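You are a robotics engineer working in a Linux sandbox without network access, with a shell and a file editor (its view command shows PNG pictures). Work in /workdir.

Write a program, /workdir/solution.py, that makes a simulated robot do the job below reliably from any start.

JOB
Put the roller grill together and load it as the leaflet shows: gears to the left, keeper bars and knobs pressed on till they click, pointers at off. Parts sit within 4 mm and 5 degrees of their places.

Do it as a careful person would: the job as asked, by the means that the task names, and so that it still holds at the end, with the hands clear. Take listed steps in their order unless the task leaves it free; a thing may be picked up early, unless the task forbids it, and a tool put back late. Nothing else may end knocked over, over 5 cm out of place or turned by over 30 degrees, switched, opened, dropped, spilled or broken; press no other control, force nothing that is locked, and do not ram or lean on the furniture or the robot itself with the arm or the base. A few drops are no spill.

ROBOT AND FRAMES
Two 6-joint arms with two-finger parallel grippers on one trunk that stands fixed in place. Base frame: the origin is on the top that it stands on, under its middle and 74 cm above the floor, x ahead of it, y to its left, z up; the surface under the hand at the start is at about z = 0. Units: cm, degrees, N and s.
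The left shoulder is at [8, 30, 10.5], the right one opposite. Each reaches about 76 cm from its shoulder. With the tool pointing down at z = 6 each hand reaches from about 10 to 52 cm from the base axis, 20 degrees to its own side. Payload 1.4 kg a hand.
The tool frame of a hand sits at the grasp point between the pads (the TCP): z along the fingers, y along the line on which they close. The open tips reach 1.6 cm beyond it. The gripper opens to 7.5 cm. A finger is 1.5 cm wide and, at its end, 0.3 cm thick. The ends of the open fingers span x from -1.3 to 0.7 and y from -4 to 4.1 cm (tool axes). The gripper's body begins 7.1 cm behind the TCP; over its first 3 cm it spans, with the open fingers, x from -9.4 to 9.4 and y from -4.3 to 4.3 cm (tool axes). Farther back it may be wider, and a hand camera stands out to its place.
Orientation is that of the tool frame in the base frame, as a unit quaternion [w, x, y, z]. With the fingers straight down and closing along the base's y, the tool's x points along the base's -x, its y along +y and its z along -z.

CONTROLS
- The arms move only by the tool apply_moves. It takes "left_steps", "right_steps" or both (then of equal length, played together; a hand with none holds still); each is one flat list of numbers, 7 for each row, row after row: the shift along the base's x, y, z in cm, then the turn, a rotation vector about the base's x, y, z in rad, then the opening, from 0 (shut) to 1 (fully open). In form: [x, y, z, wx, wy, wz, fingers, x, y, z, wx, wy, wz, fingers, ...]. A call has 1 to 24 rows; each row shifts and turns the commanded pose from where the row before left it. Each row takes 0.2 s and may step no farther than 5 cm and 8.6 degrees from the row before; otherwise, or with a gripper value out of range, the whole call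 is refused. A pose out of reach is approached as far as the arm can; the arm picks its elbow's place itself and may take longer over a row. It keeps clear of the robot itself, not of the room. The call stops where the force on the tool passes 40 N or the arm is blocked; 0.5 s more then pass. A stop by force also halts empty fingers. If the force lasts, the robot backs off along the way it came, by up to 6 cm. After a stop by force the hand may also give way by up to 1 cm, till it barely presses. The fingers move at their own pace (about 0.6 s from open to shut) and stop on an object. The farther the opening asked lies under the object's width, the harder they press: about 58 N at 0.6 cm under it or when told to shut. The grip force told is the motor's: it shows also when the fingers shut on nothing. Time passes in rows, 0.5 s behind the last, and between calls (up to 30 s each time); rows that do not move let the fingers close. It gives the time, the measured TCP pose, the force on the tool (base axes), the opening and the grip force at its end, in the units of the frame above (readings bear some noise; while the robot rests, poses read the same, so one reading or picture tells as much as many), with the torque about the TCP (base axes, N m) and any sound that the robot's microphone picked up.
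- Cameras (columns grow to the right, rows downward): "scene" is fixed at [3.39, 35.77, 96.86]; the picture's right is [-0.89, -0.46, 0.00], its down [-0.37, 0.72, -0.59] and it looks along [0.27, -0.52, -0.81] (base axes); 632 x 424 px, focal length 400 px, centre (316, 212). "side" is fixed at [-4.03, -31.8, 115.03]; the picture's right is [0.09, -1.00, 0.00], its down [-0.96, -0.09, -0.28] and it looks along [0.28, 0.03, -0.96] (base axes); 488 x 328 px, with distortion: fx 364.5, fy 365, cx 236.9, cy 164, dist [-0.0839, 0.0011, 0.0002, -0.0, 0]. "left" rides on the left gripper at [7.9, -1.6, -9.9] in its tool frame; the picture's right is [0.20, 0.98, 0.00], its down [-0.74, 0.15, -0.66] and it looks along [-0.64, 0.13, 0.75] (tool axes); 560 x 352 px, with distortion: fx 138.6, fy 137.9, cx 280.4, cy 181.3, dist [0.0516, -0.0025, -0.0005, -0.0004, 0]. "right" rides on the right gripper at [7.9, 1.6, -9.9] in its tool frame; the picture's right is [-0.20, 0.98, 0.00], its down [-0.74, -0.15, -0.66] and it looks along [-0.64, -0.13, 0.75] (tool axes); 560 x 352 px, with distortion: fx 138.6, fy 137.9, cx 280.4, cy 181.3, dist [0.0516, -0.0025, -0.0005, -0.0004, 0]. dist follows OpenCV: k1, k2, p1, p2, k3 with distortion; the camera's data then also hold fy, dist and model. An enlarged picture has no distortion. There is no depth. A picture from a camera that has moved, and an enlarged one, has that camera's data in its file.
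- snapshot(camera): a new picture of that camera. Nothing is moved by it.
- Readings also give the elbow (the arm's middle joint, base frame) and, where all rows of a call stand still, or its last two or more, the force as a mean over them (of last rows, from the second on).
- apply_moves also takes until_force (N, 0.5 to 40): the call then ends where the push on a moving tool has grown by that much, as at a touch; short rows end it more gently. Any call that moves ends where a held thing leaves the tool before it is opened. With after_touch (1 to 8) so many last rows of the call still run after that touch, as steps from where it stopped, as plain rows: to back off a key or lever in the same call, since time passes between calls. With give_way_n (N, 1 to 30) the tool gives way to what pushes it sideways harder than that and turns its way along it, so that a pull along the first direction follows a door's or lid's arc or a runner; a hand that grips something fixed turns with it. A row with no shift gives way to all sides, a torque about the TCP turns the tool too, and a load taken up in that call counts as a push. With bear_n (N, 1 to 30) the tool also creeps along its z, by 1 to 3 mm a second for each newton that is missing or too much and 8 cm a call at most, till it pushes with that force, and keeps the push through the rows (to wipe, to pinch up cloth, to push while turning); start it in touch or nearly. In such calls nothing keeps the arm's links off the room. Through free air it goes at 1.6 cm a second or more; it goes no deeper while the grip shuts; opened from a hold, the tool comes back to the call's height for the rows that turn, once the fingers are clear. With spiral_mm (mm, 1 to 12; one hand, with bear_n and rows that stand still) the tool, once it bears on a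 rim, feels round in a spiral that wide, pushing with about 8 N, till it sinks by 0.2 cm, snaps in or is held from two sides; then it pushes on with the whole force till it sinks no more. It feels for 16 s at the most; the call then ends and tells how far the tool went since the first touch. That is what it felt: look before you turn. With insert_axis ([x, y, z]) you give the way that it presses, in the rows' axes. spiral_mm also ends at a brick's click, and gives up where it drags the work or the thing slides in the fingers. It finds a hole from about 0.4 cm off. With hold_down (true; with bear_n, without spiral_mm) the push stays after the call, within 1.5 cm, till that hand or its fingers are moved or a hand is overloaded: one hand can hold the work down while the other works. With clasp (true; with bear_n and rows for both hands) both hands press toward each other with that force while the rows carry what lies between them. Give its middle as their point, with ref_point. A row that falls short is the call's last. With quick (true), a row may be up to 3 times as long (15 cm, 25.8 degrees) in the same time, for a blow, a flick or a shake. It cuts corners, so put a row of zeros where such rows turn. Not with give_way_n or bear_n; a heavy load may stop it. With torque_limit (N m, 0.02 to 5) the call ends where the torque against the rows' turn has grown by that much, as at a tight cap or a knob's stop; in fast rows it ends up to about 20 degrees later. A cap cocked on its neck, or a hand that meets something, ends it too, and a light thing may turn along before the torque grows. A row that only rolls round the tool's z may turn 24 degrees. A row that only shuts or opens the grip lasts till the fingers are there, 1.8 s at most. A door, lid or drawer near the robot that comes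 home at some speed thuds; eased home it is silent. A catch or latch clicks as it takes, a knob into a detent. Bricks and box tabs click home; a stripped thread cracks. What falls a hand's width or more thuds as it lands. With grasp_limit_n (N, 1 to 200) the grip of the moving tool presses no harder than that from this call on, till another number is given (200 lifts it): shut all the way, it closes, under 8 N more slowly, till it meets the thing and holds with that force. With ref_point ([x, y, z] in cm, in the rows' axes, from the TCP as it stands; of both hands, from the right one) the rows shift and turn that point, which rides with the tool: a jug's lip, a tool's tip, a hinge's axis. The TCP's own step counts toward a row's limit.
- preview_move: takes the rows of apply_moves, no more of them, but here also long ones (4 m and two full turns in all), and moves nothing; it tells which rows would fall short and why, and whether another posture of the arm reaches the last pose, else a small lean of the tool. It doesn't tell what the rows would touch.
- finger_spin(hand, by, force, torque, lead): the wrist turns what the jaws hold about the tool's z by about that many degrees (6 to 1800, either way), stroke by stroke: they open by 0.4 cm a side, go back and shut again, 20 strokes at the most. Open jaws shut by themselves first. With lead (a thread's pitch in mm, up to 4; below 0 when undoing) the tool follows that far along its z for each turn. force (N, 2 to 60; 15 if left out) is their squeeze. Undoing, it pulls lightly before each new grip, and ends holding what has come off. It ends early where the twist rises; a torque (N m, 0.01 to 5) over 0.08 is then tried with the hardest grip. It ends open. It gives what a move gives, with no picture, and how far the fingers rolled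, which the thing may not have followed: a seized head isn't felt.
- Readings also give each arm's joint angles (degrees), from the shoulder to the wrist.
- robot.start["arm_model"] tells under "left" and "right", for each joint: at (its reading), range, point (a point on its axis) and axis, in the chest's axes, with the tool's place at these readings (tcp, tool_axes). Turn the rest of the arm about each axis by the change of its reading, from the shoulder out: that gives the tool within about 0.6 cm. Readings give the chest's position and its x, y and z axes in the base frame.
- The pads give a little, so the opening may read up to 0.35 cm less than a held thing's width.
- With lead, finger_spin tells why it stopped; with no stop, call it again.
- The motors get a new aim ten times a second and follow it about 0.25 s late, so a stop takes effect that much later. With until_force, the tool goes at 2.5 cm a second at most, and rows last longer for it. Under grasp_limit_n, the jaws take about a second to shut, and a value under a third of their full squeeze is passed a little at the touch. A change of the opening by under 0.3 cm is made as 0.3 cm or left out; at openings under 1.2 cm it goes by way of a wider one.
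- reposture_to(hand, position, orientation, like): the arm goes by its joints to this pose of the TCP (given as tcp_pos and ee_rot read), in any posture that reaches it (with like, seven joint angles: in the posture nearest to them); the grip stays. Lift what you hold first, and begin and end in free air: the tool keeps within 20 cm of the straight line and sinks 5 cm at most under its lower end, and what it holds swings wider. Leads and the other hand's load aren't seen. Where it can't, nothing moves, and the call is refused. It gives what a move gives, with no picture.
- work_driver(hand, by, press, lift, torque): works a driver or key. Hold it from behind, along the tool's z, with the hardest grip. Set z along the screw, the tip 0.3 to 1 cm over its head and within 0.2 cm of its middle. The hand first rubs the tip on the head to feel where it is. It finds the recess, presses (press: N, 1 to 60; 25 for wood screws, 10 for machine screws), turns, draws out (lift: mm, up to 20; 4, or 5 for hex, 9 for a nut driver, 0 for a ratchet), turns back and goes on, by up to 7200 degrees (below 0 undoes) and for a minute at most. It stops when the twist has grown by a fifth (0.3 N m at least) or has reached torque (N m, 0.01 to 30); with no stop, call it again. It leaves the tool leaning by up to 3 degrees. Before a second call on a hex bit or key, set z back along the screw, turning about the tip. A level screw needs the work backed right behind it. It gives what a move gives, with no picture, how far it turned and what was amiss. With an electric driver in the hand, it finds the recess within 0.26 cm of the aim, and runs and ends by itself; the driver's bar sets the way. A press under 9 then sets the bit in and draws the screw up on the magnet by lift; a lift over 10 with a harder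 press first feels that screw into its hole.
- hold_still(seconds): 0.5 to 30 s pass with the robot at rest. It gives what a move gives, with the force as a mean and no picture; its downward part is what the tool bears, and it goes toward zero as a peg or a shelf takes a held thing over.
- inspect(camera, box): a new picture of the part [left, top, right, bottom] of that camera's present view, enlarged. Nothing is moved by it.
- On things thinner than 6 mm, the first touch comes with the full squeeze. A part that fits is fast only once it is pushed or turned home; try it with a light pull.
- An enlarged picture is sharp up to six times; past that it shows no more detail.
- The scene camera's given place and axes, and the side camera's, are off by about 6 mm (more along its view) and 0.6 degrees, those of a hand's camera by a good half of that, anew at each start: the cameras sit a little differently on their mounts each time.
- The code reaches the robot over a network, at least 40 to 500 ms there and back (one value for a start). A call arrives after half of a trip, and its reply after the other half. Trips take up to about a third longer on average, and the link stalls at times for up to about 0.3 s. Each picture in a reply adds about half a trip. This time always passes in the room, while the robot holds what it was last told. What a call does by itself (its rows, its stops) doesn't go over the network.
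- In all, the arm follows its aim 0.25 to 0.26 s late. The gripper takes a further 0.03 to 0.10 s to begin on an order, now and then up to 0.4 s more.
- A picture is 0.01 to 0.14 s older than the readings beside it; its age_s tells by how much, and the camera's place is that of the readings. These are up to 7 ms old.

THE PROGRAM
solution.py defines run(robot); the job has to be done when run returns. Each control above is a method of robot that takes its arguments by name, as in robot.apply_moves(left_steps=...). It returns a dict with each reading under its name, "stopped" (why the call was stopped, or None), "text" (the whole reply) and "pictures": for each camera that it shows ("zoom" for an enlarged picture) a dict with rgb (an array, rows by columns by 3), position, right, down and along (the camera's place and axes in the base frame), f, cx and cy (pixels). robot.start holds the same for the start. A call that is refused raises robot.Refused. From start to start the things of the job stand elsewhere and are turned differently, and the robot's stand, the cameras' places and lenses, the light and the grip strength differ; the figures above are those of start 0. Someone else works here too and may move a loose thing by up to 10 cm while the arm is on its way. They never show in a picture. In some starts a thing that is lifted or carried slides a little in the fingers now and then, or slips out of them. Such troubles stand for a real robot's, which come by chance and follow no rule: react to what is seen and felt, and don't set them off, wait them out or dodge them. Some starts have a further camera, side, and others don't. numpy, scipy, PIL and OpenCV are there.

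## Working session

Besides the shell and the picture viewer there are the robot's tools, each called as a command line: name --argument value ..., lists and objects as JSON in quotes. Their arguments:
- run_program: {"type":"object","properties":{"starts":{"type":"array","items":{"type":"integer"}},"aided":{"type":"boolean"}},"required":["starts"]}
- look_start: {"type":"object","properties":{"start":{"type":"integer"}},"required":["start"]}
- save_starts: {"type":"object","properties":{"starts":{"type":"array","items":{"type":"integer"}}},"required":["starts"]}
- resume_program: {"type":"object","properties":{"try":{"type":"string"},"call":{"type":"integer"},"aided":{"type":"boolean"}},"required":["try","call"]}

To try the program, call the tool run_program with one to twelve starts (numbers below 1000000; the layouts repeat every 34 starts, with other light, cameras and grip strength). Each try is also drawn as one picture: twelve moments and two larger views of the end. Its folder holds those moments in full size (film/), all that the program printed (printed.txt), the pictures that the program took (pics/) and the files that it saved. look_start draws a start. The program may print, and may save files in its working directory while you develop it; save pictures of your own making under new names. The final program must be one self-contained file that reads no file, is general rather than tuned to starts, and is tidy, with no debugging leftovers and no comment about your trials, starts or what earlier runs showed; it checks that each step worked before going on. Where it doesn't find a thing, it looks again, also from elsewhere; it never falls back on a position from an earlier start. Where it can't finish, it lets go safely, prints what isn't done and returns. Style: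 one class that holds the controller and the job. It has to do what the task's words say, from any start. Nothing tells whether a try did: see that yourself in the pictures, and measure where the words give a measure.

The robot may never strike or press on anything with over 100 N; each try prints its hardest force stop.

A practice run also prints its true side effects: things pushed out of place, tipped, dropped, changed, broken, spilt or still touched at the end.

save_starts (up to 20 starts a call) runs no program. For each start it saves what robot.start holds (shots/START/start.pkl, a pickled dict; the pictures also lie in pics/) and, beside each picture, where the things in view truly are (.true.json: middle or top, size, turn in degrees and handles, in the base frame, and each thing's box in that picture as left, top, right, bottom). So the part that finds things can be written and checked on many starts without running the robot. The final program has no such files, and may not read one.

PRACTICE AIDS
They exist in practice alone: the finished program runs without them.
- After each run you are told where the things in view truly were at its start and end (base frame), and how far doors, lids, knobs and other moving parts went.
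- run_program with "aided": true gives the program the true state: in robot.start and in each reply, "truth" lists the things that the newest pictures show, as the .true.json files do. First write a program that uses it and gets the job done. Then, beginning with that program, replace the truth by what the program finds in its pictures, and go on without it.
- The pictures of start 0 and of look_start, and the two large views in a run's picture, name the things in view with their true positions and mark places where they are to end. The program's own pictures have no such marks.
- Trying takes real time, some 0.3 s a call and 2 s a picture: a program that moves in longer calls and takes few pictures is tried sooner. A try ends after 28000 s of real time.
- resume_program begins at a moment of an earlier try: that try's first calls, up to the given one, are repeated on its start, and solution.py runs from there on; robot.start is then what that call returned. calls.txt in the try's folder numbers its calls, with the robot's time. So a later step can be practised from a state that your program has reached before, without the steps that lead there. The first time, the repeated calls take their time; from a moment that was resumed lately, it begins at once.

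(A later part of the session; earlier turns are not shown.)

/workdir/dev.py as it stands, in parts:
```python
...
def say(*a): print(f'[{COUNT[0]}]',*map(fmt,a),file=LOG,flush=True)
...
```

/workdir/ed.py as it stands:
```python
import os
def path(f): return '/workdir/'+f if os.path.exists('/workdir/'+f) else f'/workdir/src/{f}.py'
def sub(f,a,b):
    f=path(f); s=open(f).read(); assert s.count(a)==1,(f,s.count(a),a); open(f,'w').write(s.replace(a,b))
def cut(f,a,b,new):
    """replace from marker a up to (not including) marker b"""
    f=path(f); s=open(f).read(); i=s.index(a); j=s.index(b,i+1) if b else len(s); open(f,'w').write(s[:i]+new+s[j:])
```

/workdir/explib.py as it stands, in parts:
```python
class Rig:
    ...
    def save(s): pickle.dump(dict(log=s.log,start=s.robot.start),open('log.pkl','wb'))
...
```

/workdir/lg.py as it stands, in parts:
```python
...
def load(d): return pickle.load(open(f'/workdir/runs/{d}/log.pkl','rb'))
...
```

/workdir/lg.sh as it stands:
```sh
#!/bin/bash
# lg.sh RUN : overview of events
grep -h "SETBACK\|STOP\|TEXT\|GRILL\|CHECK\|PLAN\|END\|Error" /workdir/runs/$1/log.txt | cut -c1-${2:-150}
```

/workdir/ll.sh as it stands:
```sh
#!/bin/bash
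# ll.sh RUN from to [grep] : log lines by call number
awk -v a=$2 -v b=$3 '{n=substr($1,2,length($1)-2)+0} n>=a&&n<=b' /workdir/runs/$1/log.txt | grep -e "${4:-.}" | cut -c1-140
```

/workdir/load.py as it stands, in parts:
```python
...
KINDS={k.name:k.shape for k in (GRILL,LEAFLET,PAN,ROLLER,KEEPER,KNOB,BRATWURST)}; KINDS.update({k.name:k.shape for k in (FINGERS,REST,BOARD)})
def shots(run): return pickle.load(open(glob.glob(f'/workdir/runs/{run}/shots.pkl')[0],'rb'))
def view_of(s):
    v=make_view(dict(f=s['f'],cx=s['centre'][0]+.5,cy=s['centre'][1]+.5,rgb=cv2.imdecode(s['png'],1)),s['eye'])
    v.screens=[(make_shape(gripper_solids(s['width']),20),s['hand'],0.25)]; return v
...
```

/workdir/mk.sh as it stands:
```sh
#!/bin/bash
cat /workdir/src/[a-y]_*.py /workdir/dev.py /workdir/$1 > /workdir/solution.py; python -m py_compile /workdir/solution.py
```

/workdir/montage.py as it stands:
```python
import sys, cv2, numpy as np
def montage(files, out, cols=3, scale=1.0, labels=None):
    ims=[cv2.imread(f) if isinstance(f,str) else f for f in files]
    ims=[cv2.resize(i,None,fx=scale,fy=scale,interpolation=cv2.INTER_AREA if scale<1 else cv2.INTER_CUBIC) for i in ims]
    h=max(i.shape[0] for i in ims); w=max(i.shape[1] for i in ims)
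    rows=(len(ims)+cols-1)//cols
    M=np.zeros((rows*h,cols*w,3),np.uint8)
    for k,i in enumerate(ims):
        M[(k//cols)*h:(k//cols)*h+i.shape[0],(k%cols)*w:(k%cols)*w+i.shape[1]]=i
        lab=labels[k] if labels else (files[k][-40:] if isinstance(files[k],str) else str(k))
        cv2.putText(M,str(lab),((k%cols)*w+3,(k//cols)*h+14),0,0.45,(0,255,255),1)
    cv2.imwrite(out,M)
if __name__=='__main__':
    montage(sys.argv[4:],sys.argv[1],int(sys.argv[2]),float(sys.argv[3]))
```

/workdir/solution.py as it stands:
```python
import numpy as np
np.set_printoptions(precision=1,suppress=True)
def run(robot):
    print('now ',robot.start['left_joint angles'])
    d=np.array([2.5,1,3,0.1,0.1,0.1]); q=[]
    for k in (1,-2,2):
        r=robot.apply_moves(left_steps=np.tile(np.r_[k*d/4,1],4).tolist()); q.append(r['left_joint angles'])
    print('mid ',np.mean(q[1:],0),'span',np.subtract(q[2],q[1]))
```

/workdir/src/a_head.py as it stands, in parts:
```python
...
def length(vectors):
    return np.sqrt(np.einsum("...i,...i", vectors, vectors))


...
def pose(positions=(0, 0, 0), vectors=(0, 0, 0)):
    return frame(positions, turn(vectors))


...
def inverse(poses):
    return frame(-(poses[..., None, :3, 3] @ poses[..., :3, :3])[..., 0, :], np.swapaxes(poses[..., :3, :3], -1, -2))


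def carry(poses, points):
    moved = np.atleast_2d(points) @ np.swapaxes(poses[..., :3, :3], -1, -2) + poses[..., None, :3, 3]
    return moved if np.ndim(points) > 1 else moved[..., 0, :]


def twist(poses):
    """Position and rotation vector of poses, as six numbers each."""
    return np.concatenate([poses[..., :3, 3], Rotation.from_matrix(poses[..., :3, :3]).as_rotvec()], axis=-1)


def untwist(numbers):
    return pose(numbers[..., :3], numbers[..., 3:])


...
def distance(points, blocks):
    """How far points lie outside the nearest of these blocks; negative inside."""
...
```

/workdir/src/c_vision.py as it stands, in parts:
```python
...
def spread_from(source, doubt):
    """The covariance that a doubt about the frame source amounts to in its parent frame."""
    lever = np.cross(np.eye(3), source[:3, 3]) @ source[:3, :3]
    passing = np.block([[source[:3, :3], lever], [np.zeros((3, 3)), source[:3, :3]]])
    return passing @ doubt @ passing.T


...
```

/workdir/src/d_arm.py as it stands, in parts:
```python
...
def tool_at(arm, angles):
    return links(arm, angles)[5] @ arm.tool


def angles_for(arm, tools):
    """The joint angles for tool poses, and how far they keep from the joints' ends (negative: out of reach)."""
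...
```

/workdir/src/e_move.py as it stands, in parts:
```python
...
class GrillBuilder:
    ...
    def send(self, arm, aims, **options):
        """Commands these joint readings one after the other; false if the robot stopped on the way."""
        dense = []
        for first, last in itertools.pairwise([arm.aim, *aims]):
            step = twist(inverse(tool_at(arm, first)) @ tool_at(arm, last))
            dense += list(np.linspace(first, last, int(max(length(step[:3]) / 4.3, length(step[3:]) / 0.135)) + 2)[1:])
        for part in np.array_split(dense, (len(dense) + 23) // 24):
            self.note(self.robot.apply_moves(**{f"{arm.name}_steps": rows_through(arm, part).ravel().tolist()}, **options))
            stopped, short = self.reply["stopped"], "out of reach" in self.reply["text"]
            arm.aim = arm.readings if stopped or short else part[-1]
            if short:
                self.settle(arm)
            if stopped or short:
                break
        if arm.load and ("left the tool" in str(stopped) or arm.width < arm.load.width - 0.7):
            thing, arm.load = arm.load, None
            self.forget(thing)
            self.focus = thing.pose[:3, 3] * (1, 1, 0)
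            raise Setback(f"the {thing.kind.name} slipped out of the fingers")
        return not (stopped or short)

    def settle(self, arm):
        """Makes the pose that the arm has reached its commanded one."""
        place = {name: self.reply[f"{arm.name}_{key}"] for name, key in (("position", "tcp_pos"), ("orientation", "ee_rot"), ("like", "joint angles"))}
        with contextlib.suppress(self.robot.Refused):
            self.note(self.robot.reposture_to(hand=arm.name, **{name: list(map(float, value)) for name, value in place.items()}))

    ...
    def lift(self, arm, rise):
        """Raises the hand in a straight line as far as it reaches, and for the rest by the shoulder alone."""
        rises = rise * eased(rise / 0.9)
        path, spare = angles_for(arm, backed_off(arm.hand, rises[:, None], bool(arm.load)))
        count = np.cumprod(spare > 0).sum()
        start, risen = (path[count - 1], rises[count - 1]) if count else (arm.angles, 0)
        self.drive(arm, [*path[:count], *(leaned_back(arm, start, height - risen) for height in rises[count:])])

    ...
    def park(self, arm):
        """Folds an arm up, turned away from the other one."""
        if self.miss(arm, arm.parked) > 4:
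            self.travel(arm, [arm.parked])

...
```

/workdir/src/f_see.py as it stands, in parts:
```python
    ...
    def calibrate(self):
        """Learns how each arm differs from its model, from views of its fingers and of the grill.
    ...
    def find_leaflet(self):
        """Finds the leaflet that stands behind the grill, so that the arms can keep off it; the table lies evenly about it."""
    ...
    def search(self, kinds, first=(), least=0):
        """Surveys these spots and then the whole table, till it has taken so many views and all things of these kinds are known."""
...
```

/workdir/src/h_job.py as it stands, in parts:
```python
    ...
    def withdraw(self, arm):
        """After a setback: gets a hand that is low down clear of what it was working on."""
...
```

resume_program --try "031_start16" --call 95

```text
start 16: the program ran to its end; ended at 229 s after 3 calls; force stops 0; side effects: grill pan is still touched; picture: runs/033_start16/film.png
truly, at the start (base frame, cm): roller grill middle [36.7, 0.6, 5.6], turned -84.0 degrees; drip pan middle [28.8, -27.1, 1.2], turned -92.0 degrees; steel roller middle [17.7, 24.3, 1.4], turned 93.0 degrees; steel roller middle [30.3, 30.1, 2.7], turned -84.0 degrees; steel roller middle [35.0, 30.6, 2.7], turned -84.0 degrees; steel roller middle [39.8, 31.2, 2.7], turned -84.0 degrees; steel roller middle [44.6, 31.7, 2.7], turned -84.0 degrees; bratwurst middle [50.9, -22.5, 2.1], turned 3.0 degrees; bratwurst middle [51.2, -26.9, 2.1], turned 3.0 degrees; bratwurst middle [51.4, -31.3, 2.1], turned 3.0 degrees; bratwurst middle [53.0, -47.6, 1.1], turned 140.0 degrees; keeper bar middle [28.9, -41.4, 0.7], turned -86.0 degrees; dial knob middle [54.6, 28.7, 1.0], turned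 -90.0 degrees; keeper bar middle [32.8, -47.8, 0.7], turned 77.0 degrees; dial knob middle [56.9, 36.0, 1.0], turned 87.0 degrees; roller rest middle [35.0, 30.6, 1.4], turned -84.0 degrees
truly, at the end (base frame, cm): roller grill middle [36.7, 0.6, 5.6], turned -84.0 degrees; drip pan middle [28.2, -26.9, 4.2], turned -92.0 degrees; steel roller middle [17.7, 24.3, 1.4], turned 93.0 degrees; steel roller middle [30.3, 30.1, 2.7], turned -84.0 degrees; steel roller middle [35.0, 30.6, 2.7], turned -84.0 degrees; steel roller middle [39.8, 31.2, 2.7], turned -84.0 degrees; steel roller middle [44.6, 31.7, 2.7], turned -84.0 degrees; bratwurst middle [50.9, -22.5, 2.1], turned 3.0 degrees; bratwurst middle [51.2, -26.9, 2.1], turned 3.0 degrees; bratwurst middle [51.4, -31.3, 2.1], turned 3.0 degrees; bratwurst middle [53.0, -47.6, 1.1], turned 140.0 degrees; keeper bar middle [28.9, -41.4, 0.7], turned -86.0 degrees; dial knob middle [54.6, 28.7, 1.0], turned -90.0 degrees; keeper bar middle [32.8, -47.8, 0.7], turned 77.0 degrees; dial knob middle [56.9, 36.0, 1.0], turned 87.0 degrees; sausage board middle [51.3, -29.1, 1.1], turned 3.0 degrees
now  [-65.6, -8.8, 0.0, 90.8, 65.0, 90.4, -4.8]
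mid  [-66.1  -6.    0.   88.4  65.2  91.7  -6.2] span [ 20.    5.4   0.  -16.8   2.   24.7  14.6]
```

```bash
cd /workdir && cat > x10.py <<'E'
class Dev(Dev):
    def drive(self,arm,path):
        try: super().drive(arm,path)
        finally:
            a,r=tool_at(arm,arm.aim),tool_at(arm,arm.readings)
            say('DRV',arm.name[0],np.degrees(arm.readings).round(),'aim-read',np.degrees(arm.aim-arm.readings).round(1),'model',(r[:3,3]-arm.shift-self.reply[arm.name+'_tcp_pos']).round(1))
    def probe(self,arm,tag):
        q0=arm.aim.copy(); qs=[]
        for k in (1,-1,1):
            self.send(arm,np.linspace(arm.aim,q0+k*3*DEGREE,4)[1:]); qs.append(arm.readings)
        self.send(arm,[q0]); mid=np.mean(qs[1:],0)
        a,r=tool_at(arm,q0),tool_at(arm,mid)
        say('PROBE',tag,arm.name,np.degrees(mid-q0),(r[:3,3]-a[:3,3]),np.degrees(twist(r@inverse(a))[3:]))
    def assemble(self):
        for arm in self.arms: self.park(arm); self.probe(arm,'start')
        self.calibrate()
        for arm in self.arms: self.park(arm); self.probe(arm,'cal')
        self.find_leaflet(); self.search(PARTS,least=4); self.unseen=[]
        for arm in self.arms: self.park(arm); self.probe(arm,'survey')
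        for arm in self.arms: arm.aim=arm.readings; self.settle(arm); self.probe(arm,'settled')
E
./mk.sh x10.py
```

```text
(no output)
```

run_program --starts '[16,19]'

```text
start 16: the program ran to its end; ended at 239 s after 114 calls; force stops 0; side effects: none; picture: runs/034_start16/film.png
truly, at the start (base frame, cm): roller grill middle [36.7, 0.6, 5.6], turned -84.0 degrees; drip pan middle [28.8, -27.1, 1.2], turned -92.0 degrees; steel roller middle [17.7, 24.3, 1.4], turned 93.0 degrees; steel roller middle [30.3, 30.1, 2.7], turned -84.0 degrees; steel roller middle [35.0, 30.6, 2.7], turned -84.0 degrees; steel roller middle [39.8, 31.2, 2.7], turned -84.0 degrees; steel roller middle [44.6, 31.7, 2.7], turned -84.0 degrees; bratwurst middle [50.9, -22.5, 2.1], turned 3.0 degrees; bratwurst middle [51.2, -26.9, 2.1], turned 3.0 degrees; bratwurst middle [51.4, -31.3, 2.1], turned 3.0 degrees; bratwurst middle [53.0, -47.6, 1.1], turned 140.0 degrees; keeper bar middle [28.9, -41.4, 0.7], turned -86.0 degrees; dial knob middle [54.6, 28.7, 1.0], turned -90.0 degrees; keeper bar middle [32.8, -47.8, 0.7], turned 77.0 degrees; dial knob middle [56.9, 36.0, 1.0], turned 87.0 degrees; roller rest middle [35.0, 30.6, 1.4], turned -84.0 degrees
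truly, at the end (base frame, cm): roller grill middle [36.7, 0.6, 5.6], turned -84.0 degrees; drip pan middle [28.8, -27.1, 1.2], turned -92.0 degrees; steel roller middle [17.7, 24.3, 1.4], turned 93.0 degrees; steel roller middle [30.3, 30.1, 2.7], turned -84.0 degrees; steel roller middle [35.0, 30.6, 2.7], turned -84.0 degrees; steel roller middle [39.8, 31.2, 2.7], turned -84.0 degrees; steel roller middle [44.6, 31.7, 2.7], turned -84.0 degrees; bratwurst middle [50.9, -22.5, 2.1], turned 3.0 degrees; bratwurst middle [51.2, -26.9, 2.1], turned 3.0 degrees; bratwurst middle [51.4, -31.3, 2.1], turned 3.0 degrees; bratwurst middle [53.0, -47.6, 1.1], turned 140.0 degrees; keeper bar middle [28.9, -41.4, 0.7], turned -86.0 degrees; dial knob middle [54.6, 28.7, 1.0], turned -90.0 degrees; keeper bar middle [32.8, -47.8, 0.7], turned 77.0 degrees; dial knob middle [56.9, 36.0, 1.0], turned 87.0 degrees; roller rest middle [35.0, 30.6, 1.4], turned -84.0 degrees

start 19: the program ran to its end; ended at 246 s after 120 calls; force stops 0; side effects: none; picture: runs/034_start19/film.png
truly, at the start (base frame, cm): roller grill middle [33.9, -9.7, 5.6], turned -97.0 degrees; drip pan middle [31.6, -36.8, 1.2], turned -90.0 degrees; steel roller middle [21.5, 20.3, 2.7], turned -78.0 degrees; steel roller middle [26.2, 21.3, 2.7], turned -78.0 degrees; steel roller middle [30.9, 22.3, 2.7], turned -78.0 degrees; steel roller middle [35.6, 23.3, 2.7], turned -78.0 degrees; steel roller middle [40.3, 24.3, 2.7], turned -78.0 degrees; bratwurst middle [54.5, -32.7, 2.1], turned -4.0 degrees; bratwurst middle [54.3, -37.1, 2.1], turned -4.0 degrees; bratwurst middle [54.0, -41.5, 2.1], turned -4.0 degrees; bratwurst middle [60.8, -53.1, 1.1], turned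 2.0 degrees; keeper bar middle [24.1, -49.4, 0.7], turned -93.0 degrees; dial knob middle [51.6, 22.6, 1.0], turned -122.0 degrees; keeper bar middle [34.2, -59.1, 0.7], turned -75.0 degrees; dial knob middle [65.1, 28.7, 1.0], turned 63.0 degrees; roller rest middle [30.9, 22.3, 1.4], turned -78.0 degrees
truly, at the end (base frame, cm): roller grill middle [33.9, -9.7, 5.6], turned -97.0 degrees; drip pan middle [31.6, -36.8, 1.2], turned -90.0 degrees; steel roller middle [21.5, 20.3, 2.7], turned -78.0 degrees; steel roller middle [26.2, 21.3, 2.7], turned -78.0 degrees; steel roller middle [30.9, 22.3, 2.7], turned -78.0 degrees; steel roller middle [35.6, 23.3, 2.7], turned -78.0 degrees; steel roller middle [40.3, 24.3, 2.7], turned -78.0 degrees; bratwurst middle [54.5, -32.7, 2.1], turned -4.0 degrees; bratwurst middle [54.3, -37.1, 2.1], turned -4.0 degrees; bratwurst middle [54.0, -41.5, 2.1], turned -4.0 degrees; bratwurst middle [60.8, -53.1, 1.1], turned 2.0 degrees; keeper bar middle [24.1, -49.4, 0.7], turned -93.0 degrees; dial knob middle [51.6, 22.6, 1.0], turned -122.0 degrees; keeper bar middle [34.2, -59.1, 0.7], turned -75.0 degrees; dial knob middle [65.1, 28.7, 1.0], turned 63.0 degrees; roller rest middle [30.9, 22.3, 1.4], turned -78.0 degrees
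```

```bash
cd /workdir && grep -h "PROBE\|SETTLE\|TEXT" runs/034_*/log.txt | cut -c1-130; grep DRV runs/034_start16/log.txt | head -12
```

```text
[6] PROBE start left [0.25 0.05 0.05 -0.05 -0.05 0.16] [-0.11 0.07 -0.05] [-0.03 0.07 0.09]
[12] PROBE start right [-0.1 -0.15 0.55 -0.35 0.02 0] [-0.05 -0 -0.18] [0.05 0 -0.09]
[66] PROBE cal left [-0.02 0.46 -0.3 0.06 0.03 -0.2] [0.08 0.13 -0.07] [-0.24 0.01 0.16]
[74] PROBE cal right [0.04 -0.53 0.28 0.19 -0.06 0.25] [-0.09 0.25 0.08] [0.01 -0.12 -0.2]
[100] PROBE survey left [-0.42 0.12 -0.26 0.4 0.21 -0.66] [0.17 -0.16 0.02] [-0.33 -0.07 0.24]
[104] PROBE survey right [0.39 -0.24 -0.18 0.25 -0.17 0.44] [0.14 0.19 0.19] [-0.08 -0.19 -0.06]
[105] SETTLE [0.1 0 0 0 0 0] time: 227.0|left_tcp_pos: [18.4, 58.64, 22.63]|left_ee_rot: [0.217, -0.494, 0.82
[109] PROBE settled left [0 0.4 -0.5 0.5 0.05 0] [-0.01 0.01 0] [-0.35 0.2 0.03]
[110] SETTLE [0.1 0 0 0 0 0] time: 233.5|left_tcp_pos: [17.89, 58.07, 21.17]|left_ee_rot: [0.184, -0.496, 0.8
[114] PROBE settled right [0.05 0.45 -0.7 0.25 -0.05 0.15] [0.09 -0.14 0.13] [0.03 -0.03 -0.1]
[6] PROBE start left [-0.15 -0.3 0.55 -0.1 0.05 -0.09] [0 -0.17 -0.15] [-0.14 0.05 -0.05]
[12] PROBE start right [0.2 -0.15 0.09 0.1 -0.18 0.15] [0.02 0.11 0] [0.01 0.07 -0.03]
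[67] PROBE cal left [0.09 -0.33 0.46 0.13 -0.04 0.09] [-0.14 -0.18 -0.13] [-0.22 0.13 -0.01]
[75] PROBE cal right [0.04 -0.24 -0.3 0.56 -0.04 0.09] [-0.07 0.2 0.19] [0.04 -0.01 -0.05]
[106] PROBE survey left [0.17 -0.07 0.51 -0.27 -0.13 -0.03] [-0.06 0.01 -0.21] [-0.2 -0.04 0.11]
[110] PROBE survey right [0.33 0.01 0.05 0.04 -0.24 0.19] [0.11 0.07 -0.04] [0.05 0.11 0.04]
[111] SETTLE [0.1 0 0.1 0 0.2 0.1] time: 235.4|left_tcp_pos: [19.8, 59.99, 23.45]|left_ee_rot: [0.259, -0.526, 0.79
[115] PROBE settled left [0.15 0.2 -0.45 0.35 -0.25 0] [-0.01 0.02 0.1] [-0.18 -0.14 0.01]
[116] SETTLE [0.1 0.1 0 0.1 0 0] time: 241.0|left_tcp_pos: [19.34, 59.67, 22.16]|left_ee_rot: [0.229, -0.528, 0.8
[120] PROBE settled right [0.05 0.35 -0.45 0.25 -0.05 -0.1] [0.04 -0.07 0.04] [0.09 0.15 0.11]
[2] DRV l [65 -8 -0 65 0 0] aim-read [0.2 -1.7 1.3 -1.4 1.1 0.6] model [0 0 -0]
[8] DRV r [-65 -8 -0 65 1 0] aim-read [-0.4 -1.3 1.1 -1.5 0.4 0.9] model [-0 0 -0]
[14] DRV l [-2 -26 10 81 -42 -95] aim-read [-0.5 -1.1 1.3 0.9 -1.2 -1.2] model [-0 0 -0]
[18] DRV l [-14 3 -17 80 -28 -88] aim-read [-0.5 0.8 -1.4 -1.1 1.4 0.7] model [-0 -0 -0]
[22] DRV l [-24 -0 -19 80 -18 -22] aim-read [-0.2 -1.3 -1.1 1 1 1.2] model [-0 -0 -0]
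[23] DRV l [-34 -3 -20 80 -9 45] aim-read [-0.3 -1.3 -0.9 1.1 1 1] model [-0 -0 0.1]
[24] DRV l [-45 -7 -22 80 1 113] aim-read [-0.3 -1.1 -1.2 1.2 0.9 1] model [0 -0 -0.1]
[27] DRV l [-70 4 -3 75 29 112] aim-read [-0.1 1 0.8 -1.5 1.4 -0.4] model [0 0 0]
[30] DRV l [-62 2 -14 78 18 41] aim-read [0.4 -1.4 -0.8 0.9 -1.2 -0.8] model [-0 0 0]
[31] DRV l [-53 -0 -24 81 7 -32] aim-read [0.5 -1.3 -1 1.1 -1.3 -0.8] model [-0 -0 0]
[34] DRV l [-66 -7 -6 75 23 34] aim-read [-0.4 -1.4 1.4 -1.5 1.1 1] model [0 0 -0]
[35] DRV l [-78 -14 13 68 38 100] aim-read [-0.4 -1 0.5 -0.8 1.1 1.1] model [0 -0 0]
```

```bash
cd /workdir && cat > x10.py <<'E'
class Dev(Dev):
    def probe(self,arm,tag):
        q0=arm.aim.copy(); qs=[]; lag=q0-arm.readings
        for k in (1,-1,1):
            self.send(arm,np.linspace(arm.aim,q0+k*3*DEGREE,4)[1:]); qs.append(arm.readings)
        self.send(arm,[q0]); mid=np.mean(qs[1:],0)
        a,r=tool_at(arm,q0),tool_at(arm,mid)
        say('PROBE',tag,arm.name,'lag',np.degrees(lag).round(1),'off',np.degrees(mid-q0).round(1),(r[:3,3]-a[:3,3]))
    def recover(self,kind,failures):
        say(self.reply['text'])
        self.probe(self.arms[0],'slip'); self.withdraw(self.arms[1]); self.park(self.arms[1]); self.probe(self.arms[1],'slip')
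        raise self.robot.Refused('end')
E
./mk.sh x10.py
```

```text
(no output)
```

run_program --starts '[16]'

```text
start 16: the program ran to its end; ended at 1139 s after 721 calls; force stops 0; side effects: none; picture: runs/035_start16/film.png
truly, at the start (base frame, cm): roller grill middle [36.7, 0.6, 5.6], turned -84.0 degrees; drip pan middle [28.8, -27.1, 1.2], turned -92.0 degrees; steel roller middle [17.7, 24.3, 1.4], turned 93.0 degrees; steel roller middle [30.3, 30.1, 2.7], turned -84.0 degrees; steel roller middle [35.0, 30.6, 2.7], turned -84.0 degrees; steel roller middle [39.8, 31.2, 2.7], turned -84.0 degrees; steel roller middle [44.6, 31.7, 2.7], turned -84.0 degrees; bratwurst middle [50.9, -22.5, 2.1], turned 3.0 degrees; bratwurst middle [51.2, -26.9, 2.1], turned 3.0 degrees; bratwurst middle [51.4, -31.3, 2.1], turned 3.0 degrees; bratwurst middle [53.0, -47.6, 1.1], turned 140.0 degrees; keeper bar middle [28.9, -41.4, 0.7], turned -86.0 degrees; dial knob middle [54.6, 28.7, 1.0], turned -90.0 degrees; keeper bar middle [32.8, -47.8, 0.7], turned 77.0 degrees; dial knob middle [56.9, 36.0, 1.0], turned 87.0 degrees; roller rest middle [35.0, 30.6, 1.4], turned -84.0 degrees
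truly, at the end (base frame, cm): roller grill middle [36.7, 0.6, 5.6], turned -84.0 degrees; drip pan middle [36.3, -3.3, 2.4], turned -84.0 degrees; steel roller middle [29.8, -3.9, 7.8], turned -84.0 degrees; steel roller middle [44.2, -2.7, 7.8], turned -84.0 degrees; steel roller middle [37.1, -3.2, 7.8], turned -84.0 degrees; steel roller middle [40.6, -2.8, 7.8], turned -84.0 degrees; steel roller middle [33.4, -3.8, 7.8], turned -84.0 degrees; bratwurst middle [38.8, -3.1, 9.4], turned 96.0 degrees; bratwurst middle [35.2, -3.5, 9.3], turned 96.0 degrees; bratwurst middle [42.4, -2.8, 9.4], turned 96.0 degrees; bratwurst middle [31.6, -3.8, 9.4], turned -84.0 degrees; keeper bar middle [38.0, -13.5, 10.7], turned -84.0 degrees; dial knob middle [40.9, 12.0, 11.0], turned -87.0 degrees; keeper bar middle [36.0, 7.0, 10.7], turned 95.0 degrees; dial knob middle [31.4, 11.1, 11.0], turned -82.0 degrees; roller rest middle [35.0, 30.6, 1.4], turned -84.0 degrees
```

```bash
cd /workdir && grep -h "PROBE\|SETTLE\|TEXT\|STOP" runs/035_*/log.txt | cut -c1-150
```

```text
[397] TEXT heard: snap
[431] TEXT heard: snap
[487] TEXT heard: snap
[537] TEXT heard: snap
```

```bash
cd /workdir && cat >> x10.py <<'E'
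    def assemble(self):
        l,r=self.arms; self.park(l); self.park(r); self.probe(l,'start'); self.send(l,[l.aim+np.array([0,-3,-3,-3,3,0])*DEGREE])
        self.send(r,[angles_for(r,pose(-z*Z)@r.hand)[0] for z in range(2,30,2)],until_force=3)
        self.probe(l,'stop')
        self.lift(r,10)
E
./mk.sh x10.py
```

```text
(no output)
```

run_program --starts '[16]'

```text
start 16: the program ran to its end; ended at 38 s after 17 calls; force stops 0; side effects: none; picture: runs/036_start16/film.png
truly, at the start (base frame, cm): roller grill middle [36.7, 0.6, 5.6], turned -84.0 degrees; drip pan middle [28.8, -27.1, 1.2], turned -92.0 degrees; steel roller middle [17.7, 24.3, 1.4], turned 93.0 degrees; steel roller middle [30.3, 30.1, 2.7], turned -84.0 degrees; steel roller middle [35.0, 30.6, 2.7], turned -84.0 degrees; steel roller middle [39.8, 31.2, 2.7], turned -84.0 degrees; steel roller middle [44.6, 31.7, 2.7], turned -84.0 degrees; bratwurst middle [50.9, -22.5, 2.1], turned 3.0 degrees; bratwurst middle [51.2, -26.9, 2.1], turned 3.0 degrees; bratwurst middle [51.4, -31.3, 2.1], turned 3.0 degrees; bratwurst middle [53.0, -47.6, 1.1], turned 140.0 degrees; keeper bar middle [28.9, -41.4, 0.7], turned -86.0 degrees; dial knob middle [54.6, 28.7, 1.0], turned -90.0 degrees; keeper bar middle [32.8, -47.8, 0.7], turned 77.0 degrees; dial knob middle [56.9, 36.0, 1.0], turned 87.0 degrees; roller rest middle [35.0, 30.6, 1.4], turned -84.0 degrees
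truly, at the end (base frame, cm): roller grill middle [36.7, 0.6, 5.6], turned -84.0 degrees; drip pan middle [28.8, -27.1, 1.2], turned -92.0 degrees; steel roller middle [17.7, 24.3, 1.4], turned 93.0 degrees; steel roller middle [30.3, 30.1, 2.7], turned -84.0 degrees; steel roller middle [35.0, 30.6, 2.7], turned -84.0 degrees; steel roller middle [39.8, 31.2, 2.7], turned -84.0 degrees; steel roller middle [44.6, 31.7, 2.7], turned -84.0 degrees; bratwurst middle [50.9, -22.5, 2.1], turned 3.0 degrees; bratwurst middle [51.2, -26.9, 2.1], turned 3.0 degrees; bratwurst middle [51.4, -31.3, 2.1], turned 3.0 degrees; bratwurst middle [53.0, -47.6, 1.1], turned 140.0 degrees; keeper bar middle [28.9, -41.4, 0.7], turned -86.0 degrees; dial knob middle [54.6, 28.7, 1.0], turned -90.0 degrees; keeper bar middle [32.8, -47.8, 0.7], turned 77.0 degrees; dial knob middle [56.9, 36.0, 1.0], turned 87.0 degrees; roller rest middle [35.0, 30.6, 1.4], turned -84.0 degrees
```

```bash
cd /workdir && grep -h "PROBE\|SETTLE\|TEXT\|STOP" runs/036_*/log.txt | cut -c1-170
```

```text
[8] PROBE start left lag [0.2 -1.8 1.2 -1.3 1.2 0.5] off [0.6 -0.2 0.2 0.2 -0.5 0.3] [-0.24 -0.08 -0.05]
[10] STOP stopped in row 12 (right hand): the force on the tool changed by as much as was asked; the commanded pose now lies on the row's li
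[14] PROBE stop left lag [-0.4 -0.7 -1.5 -0.9 1.4 -0.8] off [0.6 0.7 2 0.7 -1.3 1] [-0.17 -0.33 -1.73]
```

```bash
cd /workdir && python - <<'E'
from ed import *
sub('e_move','''            arm.aim = arm.readings if stopped or short else part[-1]
            if short:
                self.settle(arm)
            if stopped or short:
                break
''','''            arm.aim = part[-1]
            if stopped or short:
                for each in self.arms:
                    self.settle(each)
                break
''')
sub('e_move','''        """Makes the pose that the arm has reached its commanded one."""
''','''        """Makes the pose that an arm has reached its commanded one; a stop leaves the commands of both arms in doubt."""
        arm.aim = arm.readings
''')
E
./ll.sh 031_start19 530 646 | grep -v "grill 0\.[6-9]" | cut -c1-105 | tail -72
```

```text
[557]   steer 3/0.2 [0.1 -0.06 0.23 -0.7 -0.3 0.1] z 3.22 F [2 0 0]
[559]   steer 2/0.15 [0.07 0.04 0.04 -1.9 -0.5 0.1] z 1.69 F [0 -1 -0]
[560]   fingers 0.00 -> 3.07 57.60
[562]  v122 knob 0.69/0.67 [0.23 -0.11 0.28 -0.5 -1.5 -0.3]
[562] MOUNT
[567]  v124 knob 0.59/0.67 [-0.07 0.07 0.06 -0.5 -0.3 0.2]
[567]  v124 knob 0.63/0.69 [-0.13 0.05 0.04 -1.1 2.6 0.8]
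[567]  v124 knob 0.63/0.70 [-0.16 0.06 0.05 -0.9 3 0.8]
[567]  seat [-0.3 -0.01 5.85 -0.2 0.8 0.9]
[570]   steer 3/0.25 [-0.02 0.05 0.04 0 -0.1 -0] z 14.10 F [2 -0 1]
[572]  v126 knob 0.49/0.68 [-0.1 -0.05 0.02 -0.6 -0.6 0]
[572]  v126 knob 0.57/0.72 [-0.52 0.08 0.08 0.1 4.9 0.8]
[572]  v126 knob 0.65/0.54 [0.07 -0.04 1.56 6.7 10.6 -0.1]
[572]  seat [0.09 -0.14 3.79 7 10.3 -0.4]
[576]   steer 4/0.09 [-0.15 0.05 0.37 -0.1 -0.8 0.2] z 11.80 F [1 7 11]
[578]  v128 knob 0.29/0.52 [-0.02 0.01 -0.03 0.1 -0.4 -0.1]
[578]  v128 knob 0.37/0.55 [-0.05 0.04 -0.04 0.3 0.4 -0]
[578]  v128 knob 0.74/0.24 [-0.45 0.23 -1.75 -3.4 -6.4 -0]
[578]  seat [-0.7 0.39 0.13 -3.7 -7 0.2]
[580]   steer 2/0.13 [-0.3 0.08 -0.24 0.6 -0.3 -0.5] z 12.11 F [1 3 -4]
[584]   steer 4/0.09 [-0.52 0.28 -0.23 0.4 1 0.4] z 12.68 F [3 5 -5]
[586]  v130 knob 0.59/0.76 [0.08 -0.16 0.17 -1.2 1.9 0.6]
[586]  v130 knob 0.61/0.72 [0.24 -0.18 0.15 -1.6 1.3 0.6]
[586]  v130 knob 0.66/0.68 [0.25 -0.3 0.14 -1.8 1 0.7]
[586]  seat [-0.31 0.02 0.77 -1.7 2.3 1.3]
[590]   steer 4/0.09 [-0.02 -0.03 0.03 0 0.2 0.3] z 13.04 F [3 -2 1]
[592]  v132 knob 0.55/0.74 [-0.02 0.04 -0 -1.3 1.2 0.7]
[592]  v132 knob 0.58/0.74 [-0.15 0.11 0.01 -0.8 2.5 0.7]
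[592]  v132 knob 0.59/0.67 [0.72 -0.29 1.05 -0.3 -1.2 -0.1]
[592]  seat [0.37 -0.24 1.21 0.5 0.3 0.2]
[596]   steer 4/0.09 [-0.03 0.11 0.36 0.3 -0.2 0.3] z 13.41 F [1 -1 -1]
[598]  v134 knob 0.55/0.74 [-0.13 -0.14 0 -1.8 1.3 0.8]
[598]  v134 knob 0.58/0.77 [-0.24 0.01 0.02 -1 2.6 0.6]
[598]  v134 knob 0.56/0.86 [-0.62 0.34 0.09 1.1 3.9 0.3]
[598]  seat [0 -0.04 1.63 0.1 0.2 0.2]
[599]   steer 1/0.13 [-0.02 -0.09 -0 -0.9 0.5 0.1] z 12.86 F [-4 2 0]
[601]   steer 2/0.13 [0.09 -0.12 0.5 -1.7 -0.1 0] z 12.82 F [-2 2 3]
[603]   steer 2/0.15 [0.19 -0.2 0.9 0.5 -0.8 -0] z 12.70 F [-0 4 12]
[604]   bear 8 True z 12.65 F [2 0 14]
[605]   bear 13 True z 12.54 F [1 -0 19]
[606]   bear 18 True z 12.38 F [-1 0 22]
[607]   bear 23 True z 12.17 F [1 -1 28]
[608]   bear 27 True z 11.84 F [-1 0 30]
[609]   bear 0 True z 12.80 F [0 0 4]
[609] SETBACK in mount : the knob didn't click @ mount press
[616] GRILL moved [-0.13 0.11 -0.25 0.5 1 0.2]
[616] MOUNT
[623]  v137 knob 0.64/0.74 [0 -0.18 0 -1.3 1.6 0.6]
[623]  v137 knob 0.66/0.72 [0.03 -0.19 -0 -1.3 1.8 0.6]
[623]  seat [-0.06 0.08 6.07 1.1 1.3 0.3]
[624]   steer 1/0.25 [-0.06 0.02 -0.18 -0.1 0.3 -0] z 13.66 F [2 -3 1]
[626]  v139 knob 0.54/0.74 [-0.04 0.09 -0.02 -2 1.7 0.9]
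[626]  v139 knob 0.51/0.81 [-0.88 0.38 0.07 -1 2.2 0.5]
[626]  v139 knob 0.55/0.93 [-1.57 0.86 0.16 0.7 4.5 0.5]
[626]  seat [0.21 -0.02 1.83 -0.5 1.2 0.3]
[627]   steer 1/0.09 [0.01 -0.01 -0.04 -0.2 -0.1 0.1] z 13.02 F [2 -3 0]
[629]  v141 knob 0.53/0.78 [-0.06 0.06 0.03 -1.2 0.9 0.6]
[629]  v141 knob 0.56/0.77 [-0.24 0.17 0.04 -1 2.2 0.6]
[629]  v141 knob 0.64/0.35 [0.49 -0.29 2.1 1.4 2.7 0]
[629]  seat [0.43 -0.4 3.27 3.4 1.3 -0.8]
[633]   steer 4/0.09 [0.34 -0.36 1.5 -0.4 -2.8 0.6] z 12.44 F [-2 7 19]
[635]  v143 knob 0.23/0.56 [0.01 0.01 -0.01 -0.4 0.2 0.1]
[635]  v143 knob 0.36/0.57 [-0 -0.02 -0.03 0.3 -0.3 -0.1]
[635]  v143 knob 0.31/0.62 [0.13 -0.04 -0.97 -2.9 -4.7 0.1]
[635] SETBACK in mount : the knob doesn't lie in the fingers as it should @ mount present line_up sight_s
[642] GRILL moved [-0.24 -0.18 -0.33 0.4 1.1 0.3]
[642] MOUNT
[642] SETBACK in mount : the hand can't get the knob to its place @ mount present
[646] GRILL moved [-0.04 0.17 0 0 0 0]
[646] SETBACK in bring : the hand can't get the knob to its place @ mount mount present
[646] SETBACK in recover : there is no room to lay the knob down @ lay_aside
[646] SETBACK in lay_aside : there is no room to lay the knob down @ 
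```

```bash
cd /workdir && python t32.py 031_start19:122,124,126,132,137,139,141,143
```

```text
(no output)
```

View /workdir/m.png

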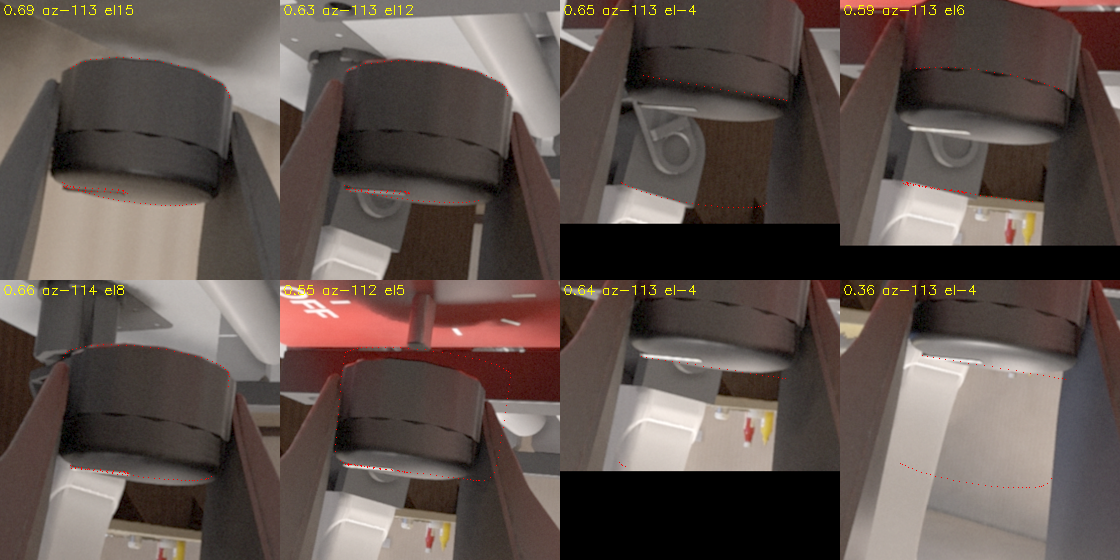

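```bash
cd /workdir && cat > t36.py <<'E'
from load import *
KK={k.name:k for k in PARTS}
def apart(k,a,b):
    ax=1 if k is KEEPER else 2 if k is KNOB else 0; L={'knob':1.5,'drip pan':9}.get(k.name,8 if k is not BRATWURST else 6)
    if k is PAN: ax=1
    u,v=a[:3,ax],b[:3,ax]; v=v*np.sign(u@v)
    return float(np.hypot(length(a[:3,3]-b[:3,3]),L*length(u-v)))
if __name__=='__main__':
  holds=[]
  for run in sorted(glob.glob('runs/03[015]_*')):
    cur=None
    for i,s in enumerate(shots(run[5:])):
        fs=[f for f in s['fits'] if f['name'] in KK and abs(s['width']-KK[f['name']].width)<0.45 and s['tag']=='' and distance(carry(inverse(f['guess']),s['hand'][:3,3]),KK[f['name']].blocks)<1.5]
        if not fs:
            if cur and s['arm']==cur['arm'] and abs(s['width']-cur['width'])>0.45: cur=None
            continue
        f=max(fs,key=lambda f:f['score'])
        if not cur or cur['name']!=f['name'] or cur['arm']!=s['arm']: cur=dict(run=run[5:],arm=s['arm'],name=f['name'],width=s['width'],items=[]); holds.append(cur)
        cur['items'].append(dict(i=i,s={k:s[k] for k in('png','eye','f','centre','hand','width')},grip=inverse(s['hand'])@f['pose'],screens=f['screens'],score=f['score']))
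  cases=[]; rng=np.random.default_rng(0)
  for h in holds:
    it=h['items']; k=KK[h['name']]
    if len(it)<4: continue
    D=np.array([[apart(k,a['grip'],b['grip']) for b in it] for a in it]); m=np.minimum(D,0.3).sum(1).argmin()
    for j,a in enumerate(it):
        # a picture counts if the grip is the usual one before and after it
        if (D[m,:j+1]<0.2).any() and (D[m,j:]<0.2).any(): cases.append(dict(a,run=h['run'],name=h['name'],ref=it[m]['grip'],odd=D[m,j]))
  keep=[c for c in cases if c['odd']>0.3 or c['score']<0.63 or rng.random()<0.15]
  print(len(holds),len(cases),len(keep),{n:sum(c['name']==n for c in keep) for n in KK},sum(c['odd']>0.3 for c in keep))
  pickle.dump(keep,open('inhand.pkl','wb'))
E
python t36.py
cat > t37.py <<'E'
from t36 import *
variant=sys.argv[1]; cases=pickle.load(open('inhand.pkl','rb')); rng=np.random.default_rng(1); out=[]
def best_fit(view,shape,guess,doubt,screens,tries,enough=0.75):
    best=fit(view,shape,guess,doubt,screens)
    for count in range(1,tries):
        if best.score>enough or best.score<0.6*count/tries: break
        best=max(best,fit(view,shape,guess,doubt,screens,guess@untwist(rng.multivariate_normal(np.zeros(6),doubt))),key=lambda r:r.score)
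    return best
for n,c in enumerate(cases):
    k=KK[c['name']]; shape=k.shape; v=view_of(c['s']); H=c['s']['hand']; scr=[(KINDS[a],p,q) for a,p,q in c['screens'] if a]
    if variant=='any': shape=Record(**{**vars(shape),'tones':shape.tones*(shape.tones==BRIGHT).all(1,keepdims=True)})
    r2=np.random.default_rng(n); d=np.zeros(6); j=r2.choice([0,2,4]); d[j]=r2.choice([-1,1])*r2.uniform(0.6,1.6)*{0:0.7,2:0.5,4:0.08}[j]
    row=[]
    for g in (c['ref'],untwist(d)@c['ref']):
        for scale in (0.3,1,3):
            r=best_fit(v,shape,H@g,spread_from(inverse(g),GRIP_DOUBT*np.square((scale,1,scale,1,scale,1))),scr,8 if scale>=1 else 2,0.8)
            row.append([r.score,r.share,apart(k,inverse(H)@r.pose,c['ref']),apart(k,inverse(H)@r.pose,g)])
    out.append(row)
np.save(f'ih_{variant}.npy',out)
E
(timeout 560 python t37.py tone & timeout 560 python t37.py any; wait); ls -la ih_*
```

```text
298 1670 308 {'drip pan': 35, 'roller': 132, 'keeper bar': 24, 'knob': 32, 'bratwurst': 85} 28
-rw-r--r-- 1 agent agent 59264 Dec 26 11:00 ih_any.npy
-rw-r--r-- 1 agent agent 59264 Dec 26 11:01 ih_tone.npy
```

```bash
cd /workdir && cat > t38.py <<'E'
import numpy as np,pickle
np.set_printoptions(precision=2,suppress=True,linewidth=170)
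cases=pickle.load(open('inhand.pkl','rb')); names=np.array([c['name'] for c in cases])
for v in ('tone','any'):
    A=np.load(f'ih_{v}.npy'); print(v)
    for n in np.unique(names):
        a=A[names==n]; ok=a[:,0,2]<0.3; bad=a[:,3,2]>0.35
        gain=lambda i,j,m:(a[m,i,0]-a[m,j,0])
        f1,f3=a[:,1,2]>0.35,a[:,2,2]>0.35
        g=np.maximum(np.where(a[:,4,2]<0.3,a[:,4,0],0),np.where(a[:,5,2]<0.3,a[:,5,0],0))-a[:,3,0]
        print(f'{n[:6]:6s} true',np.percentile(a[:,0,0],[2,10,50]),'drift',(~ok).sum(),'false gains1',np.sort(gain(1,0,f1))[-3:],'3',np.sort(gain(2,0,f3))[-3:],'| slid',bad.sum(),'/',len(a),'gain',np.percentile(g[bad],[10,25,50]) if bad.any() else '','wrong',np.percentile(a[bad,3,0],[50,90]))
E
python t38.py
```

```text
tone
bratwu true [0.57 0.59 0.78] drift 0 false gains1 [0.08 0.09 0.1 ] 3 [0.09 0.1  0.1 ] | slid 68 / 85 gain [-0.56  0.09  0.15] wrong [0.54 0.71]
drip p true [0.74 0.78 0.81] drift 0 false gains1 [] 3 [0.01] | slid 16 / 35 gain [0.08 0.12 0.14] wrong [0.68 0.75]
keeper true [0.69 0.71 0.76] drift 0 false gains1 [-0.] 3 [-0.01 -0.    0.01] | slid 21 / 24 gain [-0.54  0.02  0.06] wrong [0.68 0.75]
knob   true [0.53 0.67 0.78] drift 0 false gains1 [0.07] 3 [0.05 0.06 0.09] | slid 12 / 32 gain [0.23 0.24 0.3 ] wrong [0.46 0.48]
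roller true [0.58 0.61 0.7 ] drift 0 false gains1 [0.04 0.04 0.06] 3 [0.04 0.04 0.05] | slid 114 / 132 gain [-0.02  0.04  0.13] wrong [0.55 0.71]
any
bratwu true [0.78 0.81 0.84] drift 0 false gains1 [0.01 0.03 0.04] 3 [0.03 0.04 0.05] | slid 71 / 85 gain [-0.62  0.06  0.09] wrong [0.73 0.79]
drip p true [0.77 0.8  0.82] drift 0 false gains1 [] 3 [] | slid 16 / 35 gain [0.04 0.07 0.08] wrong [0.74 0.8 ]
keeper true [0.75 0.76 0.8 ] drift 0 false gains1 [-0.    0.02  0.02] 3 [0.02 0.03 0.05] | slid 23 / 24 gain [-0.78 -0.58  0.03] wrong [0.73 0.79]
knob   true [0.69 0.73 0.8 ] drift 0 false gains1 [] 3 [-0.14] | slid 13 / 32 gain [0.16 0.21 0.33] wrong [0.48 0.61]
roller true [0.61 0.64 0.71] drift 0 false gains1 [0.02 0.04 0.06] 3 [0.02 0.03 0.04] | slid 114 / 132 gain [0.01 0.04 0.12] wrong [0.6  0.72]
```

```bash
cd /workdir && ./lg.sh 031_start15 120 | grep -v GRILL | head -40; ./ll.sh 031_start15 100 200 "FOUND" | cut -c1-200 | head -3
```

```text
[136] PLAN drip pan right 0.97 [31.6 -47.2 0.8 -90]
[143] SETBACK in bring : the drip pan isn't where it was seen @ fetch approach sight_loose sight_loose
[149] PLAN drip pan right 0.96 [28.7 -46.1 1.2 -90]
[162] STOP stopped in row 12 (right hand): the held thing left the tool; the commanded pose is now the measured one
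[162] SETBACK in mount : the drip pan slipped out of the fingers @ mount present hover travel drive send
[166] SETBACK in bring : the drip pan slipped out of the fingers @ 
[177] PLAN drip pan right 12.07 [38.4 -24.6 2.7 92]
[182] PLAN drip pan right 13.65 [39.3 -23.7 1.9 92] relay [14 -8.1 1.2 -8]
[187] PLAN drip pan right 4.80 [37.8 -24.6 2 93]
[192] PLAN drip pan right 14.27 [39.3 -23.6 1.8 92] relay [14 -8.1 1.2 -8]
[197] PLAN drip pan right 4.68 [37.8 -24.5 2 93]
[202] PLAN drip pan right 13.37 [39.4 -23.6 1.8 92] relay [23 -44.1 1.2 -108]
[220] SETBACK in sight_load : the drip pan doesn't lie in the fingers as it should @ 
[224] PLAN drip pan right 1.44 [23 -44.1 1.2 -108]
[229] SETBACK in bring : the drip pan isn't where it was seen @ fetch approach sight_loose sight_loose
[266] PLAN drip pan right 13.31 [36.7 -22.8 3.8 -177] relay [23 -44.1 1.2 63]
[275] PLAN drip pan right 13.39 [38.1 -22.6 2.9 -177] relay [20 -44.1 1.2 -37]
[279] PLAN drip pan right 15.09 [36.7 -22.7 2.8 -177] relay [23 -44.1 1.2 63]
[283] PLAN drip pan right 13.43 [38.2 -22.6 2.8 -177] relay [20 -44.1 1.2 -37]
[287] PLAN drip pan right 15.26 [36.7 -22.7 2.8 -177] relay [23 -44.1 1.2 63]
[291] PLAN drip pan right 13.43 [38.2 -22.6 2.8 -177] relay [20 -44.1 1.2 -37]
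[295] PLAN drip pan right 14.75 [36.7 -22.7 2.7 -177] relay [23 -44.1 1.2 63]
[301] SETBACK in bring : the drip pan isn't where it was seen @ fetch grasp sight_loose sight_loose
[412] SETBACK in bring : it can't be found @ fetch approach plan plan
[527] SETBACK in bring : it can't be found @ fetch approach plan plan
[562] PLAN drip pan right 2.28 [37.3 -24.6 8.7 2]
[569] PLAN drip pan right 1.59 [36.4 -24.3 7.9 3]
[575] SETBACK in bring : the drip pan isn't where it was seen @ fetch grasp sight_loose sight_loose
[694] END 1861.30 cpu 605.17
[136] FOUND roll[38.6 12.9 2.8 -89]0.82 knob[47.8 18.5 1.3 -59]0.83 knob[60.4 18.9 0.9 142]0.83 keep[32.5 -60.1 0.6 90]0.85 keep[27.3 -64.8 
[149] FOUND roll[38.6 12.9 2.8 -89]0.82 knob[47.8 18.5 1.3 -59]0.83 knob[60.4 18.9 0.9 142]0.83 keep[32.5 -60.1 0.6 90]0.85 keep[27.3 -64.8 
[177] FOUND roll[38.6 12.9 2.8 -89]0.82 knob[47.8 18.5 1.3 -59]0.83 knob[60.4 18.9 0.9 142]0.83 roll[33.8 13.1 2.6 -89]0.78 brat[54.2 -64.2 
```

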